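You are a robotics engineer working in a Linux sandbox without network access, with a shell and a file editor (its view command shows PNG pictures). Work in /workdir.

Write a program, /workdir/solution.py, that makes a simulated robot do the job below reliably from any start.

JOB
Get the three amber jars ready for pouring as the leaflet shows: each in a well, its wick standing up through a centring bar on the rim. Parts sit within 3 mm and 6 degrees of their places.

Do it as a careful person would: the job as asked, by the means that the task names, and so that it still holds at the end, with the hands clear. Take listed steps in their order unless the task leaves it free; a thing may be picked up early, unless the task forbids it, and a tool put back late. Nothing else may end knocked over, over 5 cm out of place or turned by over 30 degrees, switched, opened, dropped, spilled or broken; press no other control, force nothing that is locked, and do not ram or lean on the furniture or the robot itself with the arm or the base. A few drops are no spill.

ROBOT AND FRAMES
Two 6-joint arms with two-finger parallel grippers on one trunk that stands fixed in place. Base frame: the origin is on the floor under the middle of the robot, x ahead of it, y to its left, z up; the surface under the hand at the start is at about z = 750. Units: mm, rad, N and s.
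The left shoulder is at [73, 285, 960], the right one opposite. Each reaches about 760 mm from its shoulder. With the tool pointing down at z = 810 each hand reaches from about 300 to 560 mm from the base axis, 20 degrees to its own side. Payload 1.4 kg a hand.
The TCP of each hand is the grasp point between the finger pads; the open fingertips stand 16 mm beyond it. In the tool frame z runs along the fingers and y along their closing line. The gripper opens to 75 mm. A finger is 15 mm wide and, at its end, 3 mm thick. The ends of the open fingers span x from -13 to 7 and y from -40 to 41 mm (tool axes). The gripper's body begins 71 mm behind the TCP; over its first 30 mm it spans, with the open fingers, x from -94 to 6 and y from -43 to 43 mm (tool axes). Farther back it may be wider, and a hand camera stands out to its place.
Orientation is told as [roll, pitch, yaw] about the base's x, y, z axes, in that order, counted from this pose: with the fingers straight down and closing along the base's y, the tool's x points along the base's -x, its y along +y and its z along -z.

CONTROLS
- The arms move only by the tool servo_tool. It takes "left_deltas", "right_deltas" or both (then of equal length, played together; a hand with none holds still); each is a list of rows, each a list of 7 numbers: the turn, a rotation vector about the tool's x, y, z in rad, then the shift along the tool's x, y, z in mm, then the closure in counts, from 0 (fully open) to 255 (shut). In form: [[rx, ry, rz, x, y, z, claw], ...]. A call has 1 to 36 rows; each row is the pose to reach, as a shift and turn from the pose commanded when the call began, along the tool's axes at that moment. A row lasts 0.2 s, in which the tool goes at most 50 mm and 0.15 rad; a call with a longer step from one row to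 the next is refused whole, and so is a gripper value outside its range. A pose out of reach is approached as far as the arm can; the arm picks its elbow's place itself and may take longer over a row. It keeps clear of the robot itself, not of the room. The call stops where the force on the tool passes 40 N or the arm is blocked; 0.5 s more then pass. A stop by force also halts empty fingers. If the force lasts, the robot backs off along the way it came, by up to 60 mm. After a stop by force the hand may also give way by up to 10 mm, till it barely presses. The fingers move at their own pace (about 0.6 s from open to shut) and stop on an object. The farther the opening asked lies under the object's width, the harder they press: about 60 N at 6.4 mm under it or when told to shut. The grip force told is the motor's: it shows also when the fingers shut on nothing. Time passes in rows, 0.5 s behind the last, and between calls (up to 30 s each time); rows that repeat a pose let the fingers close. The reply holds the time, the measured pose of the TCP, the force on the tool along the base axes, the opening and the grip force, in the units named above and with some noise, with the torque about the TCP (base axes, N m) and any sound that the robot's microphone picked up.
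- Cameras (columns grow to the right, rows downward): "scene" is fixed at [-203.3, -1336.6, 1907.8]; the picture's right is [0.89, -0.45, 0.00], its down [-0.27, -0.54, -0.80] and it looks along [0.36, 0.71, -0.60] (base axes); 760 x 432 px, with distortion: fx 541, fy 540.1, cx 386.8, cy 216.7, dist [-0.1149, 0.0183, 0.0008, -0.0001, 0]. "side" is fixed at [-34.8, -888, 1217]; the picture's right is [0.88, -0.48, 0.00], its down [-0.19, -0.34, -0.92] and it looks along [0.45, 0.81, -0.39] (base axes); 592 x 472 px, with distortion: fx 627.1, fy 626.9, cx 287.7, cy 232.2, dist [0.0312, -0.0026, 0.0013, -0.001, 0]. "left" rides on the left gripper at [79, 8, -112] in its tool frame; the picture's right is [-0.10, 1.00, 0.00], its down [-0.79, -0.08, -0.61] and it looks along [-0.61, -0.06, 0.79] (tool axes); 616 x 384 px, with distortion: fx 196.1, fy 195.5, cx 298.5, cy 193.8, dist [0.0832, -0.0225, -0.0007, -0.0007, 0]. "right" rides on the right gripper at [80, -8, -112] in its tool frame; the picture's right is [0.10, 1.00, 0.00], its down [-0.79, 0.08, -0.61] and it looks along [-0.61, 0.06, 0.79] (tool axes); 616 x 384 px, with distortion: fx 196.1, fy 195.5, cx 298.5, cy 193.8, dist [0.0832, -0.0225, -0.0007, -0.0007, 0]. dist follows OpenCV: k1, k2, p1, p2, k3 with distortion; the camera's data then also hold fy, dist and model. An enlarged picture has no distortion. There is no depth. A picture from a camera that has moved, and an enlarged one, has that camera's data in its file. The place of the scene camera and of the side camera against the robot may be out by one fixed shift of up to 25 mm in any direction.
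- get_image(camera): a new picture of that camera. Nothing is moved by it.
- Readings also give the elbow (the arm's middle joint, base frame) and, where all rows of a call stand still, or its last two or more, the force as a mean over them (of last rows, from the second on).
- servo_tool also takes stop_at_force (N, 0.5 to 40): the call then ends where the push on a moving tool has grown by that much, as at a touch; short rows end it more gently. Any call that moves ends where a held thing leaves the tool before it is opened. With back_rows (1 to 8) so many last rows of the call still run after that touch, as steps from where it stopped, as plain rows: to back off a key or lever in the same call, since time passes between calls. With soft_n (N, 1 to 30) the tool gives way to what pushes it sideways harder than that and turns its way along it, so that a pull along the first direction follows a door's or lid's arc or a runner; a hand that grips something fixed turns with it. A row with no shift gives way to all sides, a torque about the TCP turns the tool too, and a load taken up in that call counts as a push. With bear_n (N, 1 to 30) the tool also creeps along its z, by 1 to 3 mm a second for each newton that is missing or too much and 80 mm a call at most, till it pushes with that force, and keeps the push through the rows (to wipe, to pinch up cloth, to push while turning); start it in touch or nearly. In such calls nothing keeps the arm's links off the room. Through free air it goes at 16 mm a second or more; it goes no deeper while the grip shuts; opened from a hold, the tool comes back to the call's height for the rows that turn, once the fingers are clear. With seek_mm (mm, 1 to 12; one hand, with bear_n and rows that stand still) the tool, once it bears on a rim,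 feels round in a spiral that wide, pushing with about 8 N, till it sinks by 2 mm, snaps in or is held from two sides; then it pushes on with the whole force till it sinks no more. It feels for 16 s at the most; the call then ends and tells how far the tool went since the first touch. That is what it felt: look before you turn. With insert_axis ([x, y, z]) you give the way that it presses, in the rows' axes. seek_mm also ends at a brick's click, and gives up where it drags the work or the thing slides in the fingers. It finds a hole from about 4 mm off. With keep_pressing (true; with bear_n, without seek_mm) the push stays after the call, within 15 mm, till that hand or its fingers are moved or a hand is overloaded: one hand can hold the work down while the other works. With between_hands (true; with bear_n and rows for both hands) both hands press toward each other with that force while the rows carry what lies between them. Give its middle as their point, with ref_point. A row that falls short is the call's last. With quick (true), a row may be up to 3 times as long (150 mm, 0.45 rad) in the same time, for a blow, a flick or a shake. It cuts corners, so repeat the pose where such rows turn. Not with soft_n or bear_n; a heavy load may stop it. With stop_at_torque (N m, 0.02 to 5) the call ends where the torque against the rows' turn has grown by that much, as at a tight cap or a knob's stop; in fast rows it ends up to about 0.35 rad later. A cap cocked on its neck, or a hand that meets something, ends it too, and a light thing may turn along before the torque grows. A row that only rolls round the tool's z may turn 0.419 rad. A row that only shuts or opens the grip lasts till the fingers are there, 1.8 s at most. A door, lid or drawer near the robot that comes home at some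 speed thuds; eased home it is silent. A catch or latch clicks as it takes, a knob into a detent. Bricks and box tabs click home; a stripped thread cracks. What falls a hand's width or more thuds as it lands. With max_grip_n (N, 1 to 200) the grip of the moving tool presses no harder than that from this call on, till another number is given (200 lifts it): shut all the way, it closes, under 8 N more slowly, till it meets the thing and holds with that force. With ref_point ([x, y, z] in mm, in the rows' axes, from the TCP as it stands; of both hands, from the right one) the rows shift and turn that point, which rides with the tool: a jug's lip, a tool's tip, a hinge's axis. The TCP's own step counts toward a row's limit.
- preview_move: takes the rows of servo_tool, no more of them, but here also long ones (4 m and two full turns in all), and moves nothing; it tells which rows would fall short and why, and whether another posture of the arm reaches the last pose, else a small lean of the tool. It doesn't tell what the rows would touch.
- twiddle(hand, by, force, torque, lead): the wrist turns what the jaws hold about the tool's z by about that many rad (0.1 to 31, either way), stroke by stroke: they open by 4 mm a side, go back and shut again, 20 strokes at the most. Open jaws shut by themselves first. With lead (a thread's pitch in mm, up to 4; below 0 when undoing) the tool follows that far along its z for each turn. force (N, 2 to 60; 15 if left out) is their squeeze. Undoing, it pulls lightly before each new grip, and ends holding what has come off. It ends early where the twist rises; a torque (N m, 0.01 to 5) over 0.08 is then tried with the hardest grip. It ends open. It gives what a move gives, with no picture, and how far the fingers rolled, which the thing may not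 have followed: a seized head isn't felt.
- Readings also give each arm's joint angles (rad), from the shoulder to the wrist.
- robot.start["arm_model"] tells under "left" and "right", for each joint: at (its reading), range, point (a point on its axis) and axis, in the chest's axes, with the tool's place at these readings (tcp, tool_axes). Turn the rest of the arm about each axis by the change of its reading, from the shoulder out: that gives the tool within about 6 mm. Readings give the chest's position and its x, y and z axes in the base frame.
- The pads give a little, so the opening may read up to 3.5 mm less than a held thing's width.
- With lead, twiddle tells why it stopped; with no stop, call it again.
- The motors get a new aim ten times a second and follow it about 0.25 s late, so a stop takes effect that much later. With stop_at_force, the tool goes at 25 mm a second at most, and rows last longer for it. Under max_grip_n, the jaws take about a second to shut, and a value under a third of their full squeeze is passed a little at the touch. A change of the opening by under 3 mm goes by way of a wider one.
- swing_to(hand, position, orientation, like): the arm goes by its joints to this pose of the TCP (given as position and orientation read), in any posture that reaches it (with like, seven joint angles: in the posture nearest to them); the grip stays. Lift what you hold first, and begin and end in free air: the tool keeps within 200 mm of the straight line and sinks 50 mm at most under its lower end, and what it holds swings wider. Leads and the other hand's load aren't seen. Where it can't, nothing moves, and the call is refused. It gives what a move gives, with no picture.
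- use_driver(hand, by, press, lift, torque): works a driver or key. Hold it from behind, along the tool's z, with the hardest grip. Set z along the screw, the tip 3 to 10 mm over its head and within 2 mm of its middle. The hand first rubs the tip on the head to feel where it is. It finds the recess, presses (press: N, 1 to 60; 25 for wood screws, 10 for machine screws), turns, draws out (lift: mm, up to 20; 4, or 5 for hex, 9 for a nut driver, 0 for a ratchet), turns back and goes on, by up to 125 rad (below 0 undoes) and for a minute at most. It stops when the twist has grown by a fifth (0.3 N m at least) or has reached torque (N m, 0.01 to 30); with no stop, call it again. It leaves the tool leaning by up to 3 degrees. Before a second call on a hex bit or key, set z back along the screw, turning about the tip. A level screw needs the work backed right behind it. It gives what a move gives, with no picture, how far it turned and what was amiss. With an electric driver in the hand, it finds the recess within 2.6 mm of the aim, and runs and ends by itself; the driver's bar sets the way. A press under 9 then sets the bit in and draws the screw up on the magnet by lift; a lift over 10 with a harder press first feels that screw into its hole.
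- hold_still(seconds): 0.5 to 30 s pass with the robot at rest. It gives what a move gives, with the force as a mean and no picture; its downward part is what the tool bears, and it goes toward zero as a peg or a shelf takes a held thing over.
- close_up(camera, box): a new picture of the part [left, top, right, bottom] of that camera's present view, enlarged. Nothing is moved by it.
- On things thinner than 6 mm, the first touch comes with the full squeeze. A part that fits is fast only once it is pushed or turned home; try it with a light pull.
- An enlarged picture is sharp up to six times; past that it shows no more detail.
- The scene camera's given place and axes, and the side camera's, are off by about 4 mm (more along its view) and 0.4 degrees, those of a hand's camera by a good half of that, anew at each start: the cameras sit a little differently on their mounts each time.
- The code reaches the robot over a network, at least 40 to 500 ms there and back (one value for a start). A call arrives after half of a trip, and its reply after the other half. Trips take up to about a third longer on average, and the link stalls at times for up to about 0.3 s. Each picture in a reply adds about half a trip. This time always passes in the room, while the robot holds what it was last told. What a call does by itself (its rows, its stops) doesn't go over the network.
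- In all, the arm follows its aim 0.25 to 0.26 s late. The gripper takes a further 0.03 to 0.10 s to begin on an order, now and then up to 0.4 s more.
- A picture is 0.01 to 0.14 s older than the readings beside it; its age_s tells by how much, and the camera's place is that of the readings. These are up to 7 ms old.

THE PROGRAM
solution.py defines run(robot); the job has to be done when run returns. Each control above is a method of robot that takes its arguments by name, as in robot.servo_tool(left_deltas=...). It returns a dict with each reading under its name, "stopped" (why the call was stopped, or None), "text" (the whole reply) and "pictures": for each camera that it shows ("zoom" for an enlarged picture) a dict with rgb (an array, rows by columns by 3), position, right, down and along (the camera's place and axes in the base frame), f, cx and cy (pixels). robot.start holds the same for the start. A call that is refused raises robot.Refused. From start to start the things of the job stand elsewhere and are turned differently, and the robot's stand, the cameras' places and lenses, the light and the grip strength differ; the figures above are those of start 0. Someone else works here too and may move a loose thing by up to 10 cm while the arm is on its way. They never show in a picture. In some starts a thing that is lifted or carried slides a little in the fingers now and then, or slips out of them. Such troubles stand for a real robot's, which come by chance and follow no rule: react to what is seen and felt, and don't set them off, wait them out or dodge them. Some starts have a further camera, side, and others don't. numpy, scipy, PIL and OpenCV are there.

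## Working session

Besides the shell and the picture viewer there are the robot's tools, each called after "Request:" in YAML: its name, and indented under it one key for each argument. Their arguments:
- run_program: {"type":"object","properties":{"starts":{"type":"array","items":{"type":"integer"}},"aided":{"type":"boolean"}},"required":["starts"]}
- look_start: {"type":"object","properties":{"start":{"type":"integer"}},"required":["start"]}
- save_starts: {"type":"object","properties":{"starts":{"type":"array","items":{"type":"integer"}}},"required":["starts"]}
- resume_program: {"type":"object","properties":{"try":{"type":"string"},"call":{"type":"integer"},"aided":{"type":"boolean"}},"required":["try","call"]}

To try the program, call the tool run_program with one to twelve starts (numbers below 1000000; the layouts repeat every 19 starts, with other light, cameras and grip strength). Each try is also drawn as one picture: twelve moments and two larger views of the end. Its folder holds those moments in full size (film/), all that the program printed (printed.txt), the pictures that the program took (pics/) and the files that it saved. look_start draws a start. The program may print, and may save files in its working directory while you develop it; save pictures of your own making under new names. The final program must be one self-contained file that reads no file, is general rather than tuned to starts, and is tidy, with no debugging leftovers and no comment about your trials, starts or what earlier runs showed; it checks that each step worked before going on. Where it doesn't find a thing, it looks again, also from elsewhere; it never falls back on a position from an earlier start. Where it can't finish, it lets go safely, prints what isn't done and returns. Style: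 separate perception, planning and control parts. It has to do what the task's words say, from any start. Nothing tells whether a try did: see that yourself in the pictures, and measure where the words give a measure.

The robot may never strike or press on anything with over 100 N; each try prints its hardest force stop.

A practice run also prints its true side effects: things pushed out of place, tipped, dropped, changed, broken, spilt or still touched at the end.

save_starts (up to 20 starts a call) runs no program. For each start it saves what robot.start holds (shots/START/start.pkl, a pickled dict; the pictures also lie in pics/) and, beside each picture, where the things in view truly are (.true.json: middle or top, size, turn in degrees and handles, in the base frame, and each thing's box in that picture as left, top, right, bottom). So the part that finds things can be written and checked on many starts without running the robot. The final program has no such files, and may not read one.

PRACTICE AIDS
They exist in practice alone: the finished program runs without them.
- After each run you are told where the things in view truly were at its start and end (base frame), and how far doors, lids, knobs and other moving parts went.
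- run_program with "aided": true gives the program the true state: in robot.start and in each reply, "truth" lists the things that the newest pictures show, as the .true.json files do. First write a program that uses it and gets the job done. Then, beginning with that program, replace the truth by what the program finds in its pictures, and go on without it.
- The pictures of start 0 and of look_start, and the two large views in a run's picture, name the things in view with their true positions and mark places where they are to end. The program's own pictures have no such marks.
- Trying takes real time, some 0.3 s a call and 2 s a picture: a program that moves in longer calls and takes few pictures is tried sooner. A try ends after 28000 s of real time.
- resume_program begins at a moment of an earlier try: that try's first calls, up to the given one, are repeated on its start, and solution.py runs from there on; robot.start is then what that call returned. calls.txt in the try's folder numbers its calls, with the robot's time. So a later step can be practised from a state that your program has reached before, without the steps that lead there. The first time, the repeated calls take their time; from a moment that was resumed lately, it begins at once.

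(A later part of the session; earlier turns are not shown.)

```bash
cd /workdir; cp -r src /tmp/src_023; cat src/f_world.py
```

```text
# ======================================================================================
# Perception: what is known of the table
# ======================================================================================

LOST, LOOSE, HELD, PLACED = "lost", "loose", "held", "placed"


class Thing(Frame):
    """A part; its slack tells how it may have moved if it is not seen where it was."""

    def __init__(self, belief, shape):
        super().__init__(belief, None, np.eye(4), np.zeros(6))
        self.shape, self.status = shape, LOST
        self.slack = np.zeros(6), np.eye(4)
        self.upset = False

    def rest(self, parent, local, deviations, slack):
        """Sets the thing down; deviations and slack are meant along the parent's axes."""
        pivot = invert(local) @ shift(*local[:3, 3])
        telling = np.r_[np.ones(5), np.sin(tilt(local)) if self.shape.is_round else 1]
        self.attach(parent, local, deviations * telling, pivot)
        self.status, self.slack = LOOSE, (slack * telling, pivot)

    def hold(self, hand, local, pivot, deviations, slack):
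        """Hands the thing over; deviations and slack are meant about the point gripped."""
        self.attach(hand, local, deviations, pivot)
        self.status, self.slack = HELD, (slack, pivot)

    def lose(self, upset=True):
        """Gives the thing up; its last pose tells where to begin looking."""
        self.upset = upset
        fall = shift(z=TABLE_Z - self.pose[2, 3]) if self.status == HELD else np.eye(4)
        self.parent, self.local, self.status = None, fall @ self.pose, LOST

    def chain(self):
        """The thing and the things that it stands in."""
        return [self] + (self.parent.chain() if isinstance(self.parent, Thing) else [])

    def corners(self):
        return carry(self.pose, self.shape.corners())


class Seat:
    """A place for a thing, in the frame of a parent thing or, with none, on the table."""

    SCATTER = spreads(1.5, 0.3, 0.3, 1.5)
    ASKEW = spreads(4.0, 1.0, 5.0, 5.0)
    PLAY = {JAR: spreads(0.8, 0.0, 0.0, 0.0), WICK: spreads(4.0, 1.0, 5.0, 0.0), BAR: ASKEW}

    def __init__(self, parent, local):
        self.parent, self.local = parent, local

    @property
    def pose(self):
        return self.parent.pose @ self.local if self.parent else self.local

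    def receive(self, thing):
        thing.rest(self.parent, self.local, self.SCATTER, self.ASKEW)

    def approve(self, thing):
        thing.status, thing.slack = PLACED, (self.PLAY[thing.shape], np.eye(4))

    def misfit(self, thing):
        """A thing's error as a share of the 3 mm and 6 degrees that are allowed."""
        errors = invert(self.pose @ thing.shape.spins()) @ thing.pose
        angles = (tilt(errors) if thing.shape.is_round
                  else Rotation.from_matrix(errors[:, :3, :3]).magnitude())
        return max(np.linalg.norm(errors[0, :3, 3]) / 3, angles.min() / (6 * DEG))


class World:
    """The hands and the parts, kept up to date from readings and pictures."""

    FULL_SUPPORT, SURE_SUPPORT, GOOD_SUPPORT = 0.88, 0.75, 0.6
    ROD_ERRORS = {JAR: spreads(6.0, 6.0, 12.0, 12.0), BAR: spreads(5.0, 5.0, 12.0, 8.0),
                  WICK: spreads(1.2, 3.0, 2.0, 2.0)}
    SHOT_ERROR = spreads(1.0, 1.0, 0.5, 0.5)
    JUST_FOUND = spreads(100.0, 0.1, 0.1, 8.0)
    PUSHED = spreads(7.0, 0.0, 0.0, 7.0)
    IN_POCKET = spreads(0.6, 0.2, 0.3, 0.0)
    JOLTED = spreads(1.5, 0.5, 3.0, 0.0)
    SLIPS = [turn("y", swing * DEG) @ shift(z=-slide)
             for swing, slide in product(range(-60, 61, 15), (0, 12, 24))]
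    CLEAR_SIGHT, CLOSE_SIGHT, NEARBY = 480.0, 330.0, 130.0
    OWN_SPACE = (400.0, 480.0)

    def __init__(self, start):
        self.belief = Belief()
        self.hands = {side: Hand(self.belief, side, start) for side in SIDES}
        self.plate, self.stand = Thing(self.belief, PLATE), Thing(self.belief, STAND)
        self.jars, self.wicks, self.bars = ([Thing(self.belief, shape) for _ in PLATE.WELLS]
                                            for shape in (JAR, WICK, BAR))
        self.parts = {JAR: self.jars, WICK: self.wicks, BAR: self.bars}
        self.things = [self.plate, self.stand] + self.jars + self.bars + self.wicks
        self.bare_table = np.zeros(GRID.shape[:2], bool)
        self.anchored = set()

    def known(self):
        return [thing for thing in self.things
                if all(link.status != LOST for link in thing.chain())]

    def resting(self):
        """The things that are in no hand; lost ones count where they were last."""
        return [thing for thing in self.things if thing.chain()[-1].status != HELD]

    def seats(self, shape):
        """The places that the leaflet gives to the things of a shape.

        A jar has some play in its well, so wick and bar go halfway between the two middles.
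        """
        wells = [Seat(self.plate, shift(x, 0, PLATE.WELL_FLOOR)) for x in PLATE.WELLS]
        if shape is JAR:
            return wells
        in_jar = (shift(z=JAR.FLOOR) if shape is WICK
                  else shift(z=JAR.HEIGHT - BAR.ARCH) @ turn("z", np.pi / 2))
        return [Seat(jar, shift(*(well.local - jar.local)[:2, 3] / 2) @ in_jar)
                for jar, well in product(self.jars, wells)
                if jar.status == PLACED and apart(jar.local, well.local) < JAR.RADIUS]

    @staticmethod
    def distance(points, things):
        """Distance from each point to the nearest of some things."""
        gaps = [thing.shape.distance(carry(invert(thing.pose), points)) for thing in things]
        return np.min(gaps + [np.full(points.shape[:-1], 1e3)], axis=0)

    def past_table(self):
        """How far each cell lies beyond the open table, where the leaflet and the walls are."""
        floor = np.dstack([GRID, np.full(GRID.shape[:2], TABLE_Z)])
        free = (self.bare_table | (self.distance(floor, self.resting()) < 25)
                | np.all(np.abs(GRID) < self.OWN_SPACE, axis=-1))
        free = cv2.morphologyEx(free.astype(np.uint8), cv2.MORPH_CLOSE, disc(45))
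        return CELL * (cv2.distanceTransform(1 - free, cv2.DIST_L2, 5)
                       - cv2.distanceTransform(free, cv2.DIST_L2, 5))

    def view(self, side, picture):
        view, hand = View(side, picture), self.hands[side]
        for block in Fingers(hand.opening).blocks():
            view.cover(carry(invert(hand.camera.local), block))
        return view

    def calibrate(self, view):
        """Learns where a camera sits from where it sees its own fingers."""
        hand = self.hands[view.camera]
        fit = self._fit(view, hand, Fingers(hand.opening))
        if fit and fit.support > self.GOOD_SUPPORT:
            self.belief.absorb(hand, hand.camera, fit.step, fit.covariance)

    def track(self, view, thing):
        """Refines a thing's pose: True if it is seen, False if plainly not there, else None."""
        shape = thing.shape
        fit = self._fit(view, thing, shape)
        slack, pivot = thing.slack
        for share in (0.3, 1.0):
            if not fit or fit.support >= self.FULL_SUPPORT:
                break
            unmoved = self.belief.covariance.copy()
            thing.loosen(share * slack, pivot)
            moved = self._fit(view, thing, shape)
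            if moved and (moved.support - max(fit.support, self.GOOD_SUPPORT)
                          > 0.05 + 0.05 / moved.exposure):
                fit = moved
            else:
                self.belief.covariance = unmoved
        if fit and fit.support > self.GOOD_SUPPORT:
            self.belief.absorb(thing, self.hands[view.camera].camera, fit.step, fit.covariance)
            return True
        plain_sight = min(shape.plain_sight, 0.35 if thing.status == HELD else 1.0)
        gone = fit and fit.support < shape.poor_support and fit.exposure > plain_sight
        return False if gone else None

    def regain(self, view, thing):
        """Tracks a held thing that may have slid or swung far in the fingers."""
        (slack, pivot), camera = thing.slack, self.hands[view.camera].camera
        root = adjoint(pivot) * slack * 0.4
        best, local = self.GOOD_SUPPORT - 0.05, thing.local
        for slip in pivot @ self.SLIPS @ invert(pivot):
            fit = self._fitter(view, camera.pose, thing.shape, thing.pose @ slip, root @ root.T,
                               []).fit()
            score = fit.support - np.linalg.norm(to_step(slip)[3:]) / 20 if fit else 0.0
            if score > best and fit.exposure > 0.4:
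                best, local = score, thing.local @ slip @ to_pose(fit.step)
        if local is not thing.local:
            thing.attach(thing.parent, local, 0.2 * slack, pivot)
        return self.track(view, thing)

    def watch(self, view):
        """Tracks everything that is close to the camera, and tells for each whether it is seen."""
        close = [thing for thing in self.known() if self._range(view, thing) < self.CLOSE_SIGHT]
        return dict.fromkeys(self.things) | {thing: self.track(view, thing) for thing in close}

    def explore(self, view):
        """Follows what is on the table, drops what has gone and seeks what is lost.

        A camera's pose is too vague for this until it has seen the plate once.
        """
        if view.camera not in self.anchored:
            lost = self.plate.status == LOST
            if not (self._seek(view, [self.plate]) if lost else self.track(view, self.plate)):
                return
            self.anchored.add(view.camera)
        for thing in self.known():
            if thing.parent is None and thing.shape is not WICK:
                if self.track(view, thing) is False and self._range(view, thing) < self.CLEAR_SIGHT:
                    thing.lose(upset=tilt(thing.pose) > 5 * DEG)
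        for group in ([self.plate], [self.stand], self.jars, self.bars):
            self._seek(view, group)
        self.bare_table |= Finder(*self.shot(view)).bare_table()

    def shot(self, view):
        """A view with the pose of its camera, for use after the arm has moved on."""
        return view, self.hands[view.camera].camera.pose

    def leads(self, shape, shots, spot, reach):
        """Where near a spot some shots show something like a shape that is not yet known."""
        def gaps(points):
            return np.minimum(self._vacancy(points), self._from_twins(shape, points) - 2)

        past_table = self.past_table()
        masks = [self._unexplained(*shot, past_table) for shot in shots]
        return Carver(shots, masks, shape, gaps).rods(spot, reach)

    def discover(self, thing, shots, spot):
        """Seeks a lost part in any pose, in close shots of a spot of which the last is new."""
        shape, seats = thing.shape, self.seats(thing.shape)
        poses = [rod @ tumble @ shift(z=-shape.size[2] / 2)
                 for rod in self.leads(shape, shots, spot, self.NEARBY) for tumble in shape.tumbles]
        poses += [seat.pose for seat in seats if apart(seat.pose, shift(*spot)) < self.NEARBY]
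        support, pose = max((self._weigh(shape, pose, shots) for pose in poses),
                            key=lambda trial: trial[0], default=(0, None))
        if support > self.SURE_SUPPORT:
            thing.rest(None, pose, 2 * self.SHOT_ERROR, Seat.ASKEW)
            for seat in self._level_seats(thing) + seats:
                if seat.misfit(thing) < 1.5:
                    seat.receive(thing)
            self.track(shots[-1][0], thing)

    def stock_stand(self):
        """Expects a wick in each pocket of the stand, until a closer look tells otherwise."""
        for wick, x in zip(self.wicks, STAND.POCKETS):
            wick.rest(self.stand, shift(x, 0, STAND.POCKET_FLOOR), self.IN_POCKET, self.JOLTED)

    def _range(self, view, thing):
        return self.distance(self.hands[view.camera].camera.pose[None, :3, 3], [thing])[0]

    def _level_seats(self, thing):
        """The ways in which a thing could stand or lie flat where it is, on table or plate."""
        x, y, _ = thing.corners().mean(axis=0)
        upright = turn("z", heading(thing.pose))
        lying = turn("z", heading(thing.pose @ turn("y", -np.pi / 2))) @ thing.shape.on_side()
        others = [other for other in self.known() if other is not thing]
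        poses = [shift(x, y, TABLE_Z + z) @ rest
                 for z in (0, PLATE.size[2]) for rest in (upright, lying)]
        return [Seat(None, pose) for pose in poses
                if self.distance(carry(pose, thing.shape.hull()), others).min() > -2]

    def _unexplained(self, view, eye, past_table):
        """The free pixels of a shot that show neither the backdrop nor edges of known things."""
        pixels = np.dstack(np.indices(view.free.shape)[::-1])
        rays = np.dstack([(pixels - view.centre) / view.focal, 1 + 0 * view.free]) @ eye[:3, :3].T
        floor = eye[:3, 3] + rays * (TABLE_Z - eye[2, 3]) / np.minimum(rays[..., 2:], -0.01)
        mask = view.free * (read_off(past_table, floor) < -CELL)
        for thing in self.known():
            pose = invert(eye) @ thing.pose
            for pixel in view.project(carry(pose, thing.shape.edges(invert(pose)[:3, 3]).points)):
                cv2.circle(mask, pixel.round().astype(int).tolist(), round(view.focal / 90), 0, -1)
        return mask

    def _vacancy(self, points):
        return np.minimum(self.distance(points, self.known()), points[..., 2] - TABLE_Z + 1)

    def _from_twins(self, shape, points):
        """Distance from the boxes round the known things of a shape."""
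        gaps = [box_distance(carry(invert(thing.pose), points), shape.size)
                for thing in self.known() if thing.shape is shape]
        return np.min(gaps + [np.full(points.shape[:-1], 1e3)], axis=0)

    def _seek(self, view, group):
        """Looks for the lost ones among like things, as far as they still stand on the table."""
        lost = [thing for thing in group if thing.status == LOST and not thing.upset]
        for pose in Finder(*self.shot(view)).find(group[0].shape) if lost else []:
            if lost and self._confirm(view, lost[-1], pose):
                lost.pop()

    def _confirm(self, view, thing, pose):
        """Tries a pose on the table for a lost thing, and keeps it if the picture bears it out."""
        middle = carry(pose, thing.shape.corners()).mean(axis=0, keepdims=True)
        if any(box_distance(carry(invert(other.pose), middle), other.shape.size) < 3
               for other in self.known()):
            return False
        former = thing.pose
        poses = pose @ thing.shape.spins()
        thing.rest(None, poses[np.argmax(poses[:, :3, 0] @ former[:3, 0])], self.JUST_FOUND,
                   self.PUSHED)
        if not self.track(view, thing):
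            thing.local, thing.status = former, LOST
        return thing.status != LOST

    def _weigh(self, shape, pose, shots):
        """Refines a rough pose from shot to shot; gives the mean support and the pose."""
        root = adjoint(shift(z=shape.size[2] / 2)) * self.ROD_ERRORS[shape]
        covariance, fits = root @ root.T, []
        for view, eye in [*shots, shots[0]]:
            fit = self._fitter(view, eye, shape, pose, covariance + np.diag(self.SHOT_ERROR ** 2),
                               self.known()).fit()
            fits += [fit] if fit else []
            if fit and fit.support > self.GOOD_SUPPORT:
                pose, covariance = pose @ to_pose(fit.step), fit.covariance
            elif sum(fit.support < self.GOOD_SUPPORT for fit in fits) > 1:
                return 0, pose
        hull = carry(pose, shape.hull())
        if (len(fits) < 3 or self._vacancy(hull).min() < -6
                or self._from_twins(shape, hull.mean(axis=0, keepdims=True))[0] < 0):
            return 0, pose
        weights = np.array([fit.exposure for fit in fits[1:]])
        supports = np.array([fit.support for fit in fits[1:]])
        support = (weights @ supports + 0.3 * self.GOOD_SUPPORT) / (weights.sum() + 0.3)
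        return support + shape.credit(tilt(pose)), pose

    def _fit(self, view, frame, shape):
        camera = self.hands[view.camera].camera
        covariance = self.belief.relation(frame, camera)[1]
        others = [thing for thing in self.known() if thing is not frame]
        return self._fitter(view, camera.pose, shape, frame.pose, covariance, others).fit()

    def _fitter(self, view, eye, shape, pose, covariance, others):
        sight = np.linspace(eye[:3, 3], pose[:3, 3], 30)
        others = [thing for thing in others
                  if self.distance(sight, [thing]).min() < max(shape.size)]

        def hidden(points):
            blocked = np.zeros(len(points), bool)
            ranges = np.linalg.norm(points, axis=1, keepdims=True)
            for other in others:
                nearest = self.distance(sight[:1], [other])[0]
                farthest = np.linalg.norm(other.corners() - sight[0], axis=1).max()
                depths = np.minimum(np.arange(nearest, farthest, 4.0), ranges - 4)
                rays = carry(eye, unit(points)[:, None] * depths[..., None])
                blocked |= (self.distance(rays, [other]) < 1.2).any(axis=1)
            return blocked

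        return EdgeFitter(view, shape, invert(eye) @ pose, covariance, hidden)
```

```bash
cd /workdir; cat src/i_handler.py src/j_job.py
```

```text
# ======================================================================================
# Control: picking and placing
# ======================================================================================

# Heights over the goal for the look, the aim and the release; the level errors allowed in the aim
# and, at first, at the release; the opening that lets go.
Landing = namedtuple("Landing", "hover gate release precision tolerance opening")
LANDINGS = {JAR: Landing(35.0, 19.0, -2.0, 1.4, 3.2, 70.0),
            WICK: Landing(75.0, 7.0, 0.5, 1.0, 1.0, IN_MOUTH),
            BAR: Landing(80.0, 40.0, 1.0, 1.2, 1.5, IN_MOUTH)}


class Handler:
    """Picks and places with one arm, checking each step with its camera and its readings."""

    GRASP_ERROR = np.array([0.7, 0.3, 0.7, 0.5 * DEG, 1.5 * DEG, 0.7 * DEG])
    ERROR_PER_SWING = np.array([8.0, 0.5, 0.5, 0.1, 0.03, 0.15])
    SLIP = np.array([4.0, 0.5, 12.0, 1.5 * DEG, 9.0 * DEG, 2.0 * DEG])
    MOST_SLIP = 12.0
    PICK_GATE, PICK_PRECISION, SHORT_LIFT, FREE_AIR = 6.0, 2.0, 22.0, 85.0
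    # A tab wedges in its pocket if the closing fingers force it to one side.
    POCKET_PRECISION, LIGHT_GRIP = 1.0, 7.0

    def __init__(self, robot, world, side):
        self.world, self.side = world, side
        self.arm = Arm(robot, world, side)
        self.hand = world.hands[side]
        self.goal = self.hand.joints

    def go(self, joints):
        self.goal = joints
        if np.abs(self.hand.joints - joints).max() > 0.03:
            self.arm.travel(Room(self.world, self.side).route(joints, self.arm.load))

    def scan(self, joints):
        """Looks over the table from a posture, and gives the shot."""
        self.go(joints)
        self.arm.open(WIDEST_OPENING)
        view = self.arm.look()
        self.world.explore(view)
        return self.world.shot(view)

    def examine(self, thing, spot, postures):
        """Looks at a spot from one posture after another, until a lost thing is found."""
        shots = []
        for joints in postures:
            self.scan(joints)
            if thing.status == LOST and thing.shape in self.world.parts:
                view = self.arm.look_at(spot + 0.85 * World.NEARBY * np.array([X, Y, -X, -Y]))
                self.world.watch(view)
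                shots.append(self.world.shot(view))
                if len(shots) >= min(3, len(postures)):
                    self.world.discover(thing, shots, spot)
            if thing.status != LOST:
                return

    def pick(self, thing, pick):
        """Takes a thing up and looks how it sits in the fingers."""
        stand, grip = self.world.stand, GRIPS[thing.shape]
        in_pocket = thing.parent is stand

        def aim():
            return thing.pose @ pick.grasp

        def gate():
            return shift(z=self.PICK_GATE) @ aim()

        self.arm.open(pick.hold.opening)
        self.go(self.hand.joints_for(shift(z=Planner.PICK_RISE) @ aim()))
        self._look_round()
        self._expect(thing, self._watch(thing.corners()))
        self.arm.slide(shift(z=Planner.PICK_RISE / 2) @ gate())
        if in_pocket:
            self.arm.settle(aim(), self.POCKET_PRECISION)
            self._expect(thing, self._align(aim, thing, self.POCKET_PRECISION))
        else:
            self.arm.slide(gate())
            self._expect(thing, self._align(gate, thing, self.PICK_PRECISION))
            self.arm.slide(aim(), pace=3.0)
            if (self.hand.pose - aim())[2, 3] > self.PICK_PRECISION:
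                self.arm.settle(aim(), self.PICK_PRECISION)
        self.arm.shut(self.LIGHT_GRIP if in_pocket else grip.force)
        if not self._holds(thing):
            self.arm.open(pick.hold.opening)
            raise DeadEnd(f"the fingers have missed the {thing.shape.name}")
        is_raised = thing.pose[2, 3] - self.world.plate.pose[2, 3] > STAND.size[2]
        grasped = self.hand.pose
        self._take_over(thing, shift(*pick.hold.point[:3, 3]))
        self.arm.lift(LANDINGS[thing.shape].hover if is_raised else self.SHORT_LIFT)
        if in_pocket:
            self.arm.shut(grip.force)
        seen = self._check_load(thing, thing.corners())
        if in_pocket and not (seen[stand] or self._watch(stand.corners())[stand]):
            self.arm.slide(grasped, pace=3.0)
            self._let_go(thing, Seat(stand, invert(stand.pose) @ grasped @ thing.local))
            raise Trouble("the stand has come up with the wick")

    def place(self, thing, seat, spin):
        """Sets the held thing down in a seat and looks how it has come to rest."""
        landing = LANDINGS[thing.shape]

        def over(height):
            return shift(z=height) @ seat.pose @ spin @ invert(thing.local)

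        def gate():
            return shift(*self._wick_offset(thing, seat)) @ over(landing.gate)

        seen = self._bring(thing, seat.pose @ spin, landing.hover)
        if seen[thing] is False:
            raise DeadEnd(f"the {thing.shape.name} cannot be made out in the fingers")
        self._check_seat(seat, seen)
        self.arm.slide(shift(z=landing.hover - landing.gate - 10) @ gate())
        for leeway in (0.0, 0.2, 0.4, 0.6):
            self.arm.settle(gate(), landing.precision)
            self._align(gate, thing, 1.25 * landing.precision)
            self.arm.slide(over(landing.release), pace=3.0)
            self._check_load(thing, thing.corners())
            height = (thing.pose - seat.pose)[2, 3] - max(landing.release, 0)
            if height > landing.tolerance + 4.0:
                thing.loosen(*thing.slack)
                raise Trouble(f"the {thing.shape.name} does not go down into its place")
            if max(apart(thing.pose, seat.pose), height - 0.7) < landing.tolerance + leeway:
                break
        self._let_go(thing, seat)

    def put_down(self, thing, spot):
        """Leaves the held thing on the table, even if it touches down early."""
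        self._bring(thing, spot, Planner.PICK_RISE)
        with suppress(Trouble):
            self.arm.slide(spot @ invert(thing.local), pace=3.0)
        self._let_go(thing, Seat(None, spot))

    def recover(self, mishap=None):
        """After a mishap, rises into free air and takes up the command of the arm again."""
        thing = self.arm.load
        if thing and not self._holds(thing):
            thing.lose()
        elif isinstance(mishap, DeadEnd):
            self.hand.dead_ends.append(self.goal)
        floor = thing.corners()[:, 2].min() if thing else self.hand.pose[2, 3] - 40
        rise = TABLE_Z + self.FREE_AIR - floor
        if rise > 5:
            self.arm.lift(rise, pace=10.0)
        if not self.arm.command_known:
            self.arm.swing(self.hand.joints)

    def _bring(self, thing, goal, height):
        """Carries the held thing to a height over a goal, and tells what is seen there."""
        held, corners = thing.local, thing.shape.corners()
        self.go(self.hand.joints_for(shift(z=height) @ goal @ invert(held)))
        self._look_round()
        seen = self._check_load(thing, np.vstack([thing.corners(), carry(goal, corners)]))
        if not seen[thing]:
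            seen[thing] = self.world.regain(self.arm.look(Arm.FINGER_BOX), thing)
        if np.abs(carry(thing.local, corners) - carry(held, corners)).max() > self.MOST_SLIP:
            raise Trouble(f"the {thing.shape.name} has shifted in the fingers")
        return seen

    def _let_go(self, thing, seat):
        self.arm.open(LANDINGS[thing.shape].opening)
        seat.receive(thing)
        self.arm.lift(Planner.PICK_RISE)
        self._expect(thing, self._watch(thing.corners()))

    def _look_round(self):
        planned = [(thing, thing.pose) for thing in self.world.known()]
        self.world.explore(self.arm.look())
        for thing, pose in planned:
            if thing.status == LOST or apart(thing.pose, pose) > 20:
                raise Trouble(f"the {thing.shape.name} has been moved")

    @staticmethod
    def _expect(thing, seen):
        if not seen[thing]:
            thing.lose()
            raise Trouble(f"the {thing.shape.name} is not seen where it should be")

    def _check_seat(self, seat, seen):
        """A bar may only come down on a wick that still stands in the middle of its jar."""
        for wick in self.world.wicks:
            if wick.status == PLACED and wick.parent is seat.parent and seen[wick] is not None:
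                self._expect(wick, seen)
                if Seat(wick.parent, shift(z=JAR.FLOOR)).misfit(wick) > 1.2:
                    wick.status = LOOSE
                    raise Trouble("a wick no longer stands in the middle of its jar")

    def _watch(self, points):
        return self.world.watch(self.arm.look_at(points))

    def _align(self, aim, thing, tolerance):
        """Settles on an aim that each new picture refines; tells what the last picture showed."""
        seen = self._watch(thing.corners())
        for leeway in (1.0, 1.3, 1.6):
            if apart(aim(), self.hand.pose) < leeway * tolerance:
                break
            self.arm.settle(aim(), tolerance)
            seen = self._watch(thing.corners())
        return seen

    def _holds(self, thing):
        width = GRIPS[thing.shape].width
        return max(width - 4.0, 0.5) < self.hand.opening < width + 3.0

    def _check_load(self, thing, points):
        if not self._holds(thing):
            raise Trouble(f"the {thing.shape.name} has left the fingers")
        return self._watch(points)

    def _take_over(self, thing, point):
        """The fingers centre a thing and turn it square, though maybe not all the way."""
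        before = invert(self.hand.pose) @ thing.pose @ point
        axis = unit(before[:3, 2] * [1, 0, 1])
        after = shift(*before[:3, 3] * [1, 0, 1])
        after[:3, :3] = np.c_[np.cross(Y, axis), Y, axis]
        swing = 0.0 if thing.shape.is_round else np.arccos(min(abs(before[1, 1]), 1.0))
        thing.hold(self.hand, after @ invert(point), point,
                   self.GRASP_ERROR + swing * self.ERROR_PER_SWING, self.SLIP)

    def _wick_offset(self, thing, seat):
        """How far from a bar's seat the tip of the wick is that has to pass through the bar."""
        for wick in self.world.wicks if thing.shape is BAR else []:
            if wick.status == PLACED and wick.parent is seat.parent:
                return (wick.pose @ shift(z=WICK.HEIGHT) - seat.pose)[:2, 3]
        return np.zeros(2)
# ======================================================================================
# Control: the job
# ======================================================================================


class Job:
    """Always does the next thing that the state of the table calls for."""

    MOST_STEPS, MOST_PICKS, MOST_LANDINGS = 45, 7, 3
    SEARCH_DISTANCES = (150.0, 120.0, 180.0)

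    def __init__(self, robot):
        self.mishaps = (Trouble, robot.Refused, np.linalg.LinAlgError)
        self.world = World(robot.start)
        self.handlers = {side: Handler(robot, self.world, side) for side in SIDES}
        self.active = self.handlers["left"]
        self.picks, self.vain_searches = Counter(), Counter()
        self.landings, self.origin = 0, None
        self.unchecked = set()
        self.surveyed = False

    def run(self):
        last_mishap = None
        for _ in range(self.MOST_STEPS):
            try:
                if last_mishap:
                    self.active.recover(last_mishap)
                last_mishap = None
                if not self._step() and self._inspect():
                    break
            except self.mishaps as mishap:
                print(f"Taking stock again: {mishap}.")
                last_mishap = mishap
        self._finish()

    def _step(self):
        """Moves one part or looks for what is lost; False if nothing more can be done."""
        if not self.surveyed:
            self._survey()
        if self.active.arm.load:
            self._deliver(self.active.arm.load)
            return True
        return self._search(1) or self._move_next() or self._search(len(self.SEARCH_DISTANCES))

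    def _move_next(self):
        """Moves the part whose turn it is; False if there is none."""
        world = self.world
        if world.plate.status == LOST:
            return False
        self._accept_seated()
        planner = Planner(world)
        for bar in world.bars:
            if self._is_in_the_way(bar, planner):
                self._pick(bar, planner.best_pick(bar))
                self._set_aside(bar)
                return True
        for shape in world.parts:
            if shape is BAR and self.unchecked & set(world.wicks):
                self._inspect()
                return True
            seats = self._open_seats(shape)
            loose = [part for part in self._loose(shape) if self.picks[part] < self.MOST_PICKS]
            misplaced = [([part], [seat]) for part, seat in product(loose, seats)
                         if apart(part.pose, seat.pose) < 1.7 * JAR.RADIUS]
            for parts, places in [*misplaced, (loose, seats)]:
                if parts and places and (choice := planner.assign(parts, places)):
                    part, seat, pick = choice
                    self._pick(part, pick)
                    self._deliver(part, seat)
                    return True
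        return False

    def _accept_seated(self):
        """Counts parts as placed that sit well; more leniently if they were often redone."""
        for shape in self.world.parts:
            for part, seat in product(self._loose(shape), self._open_seats(shape)):
                if (part.parent is seat.parent
                        and seat.misfit(part) < min(0.65 + 0.1 * self.picks[part], 0.88)):
                    seat.approve(part)
                    self.unchecked.add(part)

    def _loose(self, shape):
        return [part for part in self.world.known() if part.shape is shape and part.status == LOOSE]

    def _is_filled(self, seat, shape):
        return any(part.status == PLACED and apart(part.pose, seat.pose) < JAR.RADIUS
                   for part in self.world.parts[shape])

    def _open_seats(self, shape):
        return [seat for seat in self.world.seats(shape) if not self._is_filled(seat, shape)
                and (shape is not BAR or self._is_filled(seat, WICK))]

    def _is_in_the_way(self, bar, planner):
        """Whether a bar covers the place of a jar or a wick, or lies where jars will hem it in."""
        if bar not in self.world.known() or self.picks[bar] >= self.MOST_PICKS:
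            return False
        axis = np.linspace(0, JAR.HEIGHT * Z, 6)
        if any(self.world.distance(carry(seat.pose, axis), [bar]).min() < JAR.RADIUS
               for seat in self._open_seats(JAR) + self._open_seats(WICK)):
            return planner.best_pick(bar).cost < IMPOSSIBLE
        return not self.world.seats(WICK) and planner.hemmed_in(bar)

    def _pick(self, part, pick):
        self.picks[part] += 1
        self.landings, self.origin = 0, part.pose
        self._take_turn(pick.side).pick(part, pick)

    def _deliver(self, part, seat=None):
        """Brings a held part to a seat or, if that cannot be done now, to a spot on the table."""
        self.landings += 1
        hopeful = self.landings <= self.MOST_LANDINGS and self.world.plate.status != LOST
        seats = [seat] if seat else self._open_seats(part.shape)
        planner = Planner(self.world)
        for seat in sorted(seats, key=lambda seat: apart(seat.pose, part.pose)):
            if hopeful and (spin := planner.place(part, seat.pose)) is not None:
                self.active.place(part, seat, spin)
                return
        self._set_aside(part, seat)

    def _set_aside(self, part, seat=None):
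        """Leaves a held part on the free table or, failing that, where it was taken from."""
        above_plate = self.world.plate.pose @ shift(z=JAR.HEIGHT) @ turn("z", np.pi / 2)
        spot = Planner(self.world).stopover(part, seat.pose if seat else above_plate)
        self.active.put_down(part, self.origin if spot is None else spot)

    def _take_turn(self, side):
        """Parks the arm that has been working, if it is the other one's turn."""
        if side != self.active.side:
            self._park()
            self.active = self.handlers[side]
        return self.active

    def _park(self):
        self.active.go(posture(self.active.hand, *PARKING[self.active.side]))

    def _survey(self):
        for side in reversed(SIDES):
            self.handlers[side].arm.swing(posture(self.world.hands[side], *PARKING[side]))
        for side, self.active in self.handlers.items():
            arm = self.active.arm
            self.world.calibrate(arm.look([150, 100, 450, 287]))
            for outlook in OUTLOOKS + [PARKING[side]]:
                arm.travel([posture(arm.hand, *outlook)])
                self.world.explore(arm.look())
        self.world.stock_stand()
        self.surveyed = True

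    def _search(self, patience):
        """Seeks lost things that were sought less often than that; False if there are none.

        It looks where they were last, then all over the table, then wherever that hints at them.
        """
        world = self.world
        sought = [thing for thing in world.things
                  if thing.status == LOST and self.vain_searches[thing] < patience]
        self.vain_searches.update(sought)
        for thing in sought:
            self._examine(thing, thing.pose)
        shots = []
        for side in sorted(SIDES, key=lambda side: side != self.active.side):
            for outlook in OUTLOOKS + [PARKING[side]]:
                if any(thing.status == LOST for thing in sought):
                    shots.append(self._take_turn(side).scan(posture(world.hands[side], *outlook)))
        for thing in sought:
            if thing.status == LOST and thing.shape in world.parts:
                for lead in world.leads(thing.shape, shots, thing.pose[:3, 3], 3 * World.NEARBY):
                    self._examine(thing, lead)
            if thing.status != LOST:
                del self.vain_searches[thing]
        return bool(sought)

    def _examine(self, thing, pose):
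        """Has the hand with the better view look closely for a thing round a pose."""
        if thing.status == LOST:
            spot = np.r_[pose[:2, 3], TABLE_Z + 10]
            distance = self.SEARCH_DISTANCES[self.vain_searches[thing] - 1]
            planner = Planner(self.world)
            postures = {side: planner.vantages(side, spot, distance) for side in SIDES}
            side = max(SIDES, key=lambda side: (len(postures[side]), side == self.active.side))
            self._take_turn(side).examine(thing, spot, postures[side])

    def _inspect(self):
        """Measures the placed parts anew from several sides; False if any needs doing again."""
        world, arm = self.world, self.active.arm
        placed = [part for part in world.known() if part.status == PLACED]
        doubted, sightings = placed, Counter()
        for part in placed:
            part.loosen(Seat.PLAY[part.shape] * [0.2, 0.2, 0.1, 0.03, 0.03, 0.15])
        middle = (world.plate.pose @ shift(z=JAR.HEIGHT))[:3, 3]
        for number, joints in enumerate(Planner(world).vantages(arm.side, middle, 110.0)):
            if placed and (doubted or number < 2):
                self.active.go(joints)
                arm.open(WIDEST_OPENING)
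                seen = world.watch(arm.look_at(np.vstack([part.corners() for part in placed])))
                sightings.update(link for part in placed if seen[part] for link in part.chain())
                doubted = [part for part in placed if not sightings[part]
                           or all(seat.misfit(part) > 0.9 for seat in world.seats(part.shape))]
        for part in doubted:
            part.status = LOOSE
            if not sightings[part]:
                part.lose()
        self.unchecked.clear()
        return not doubted

    def _finish(self):
        for _ in range(3):
            try:
                self.active.recover()
                if self.active.arm.load:
                    self._set_aside(self.active.arm.load)
                self._park()
                break
            except self.mishaps as mishap:
                print(f"While clearing the hands: {mishap}.")
        for shape, parts in self.world.parts.items():
            missing = sum(part.status != PLACED for part in parts)
            print(f"Not done: {missing} of the {shape.name}s not in place." if missing
                  else f"All {shape.name}s are in place.")


def run(robot):
    Job(robot).run()
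```

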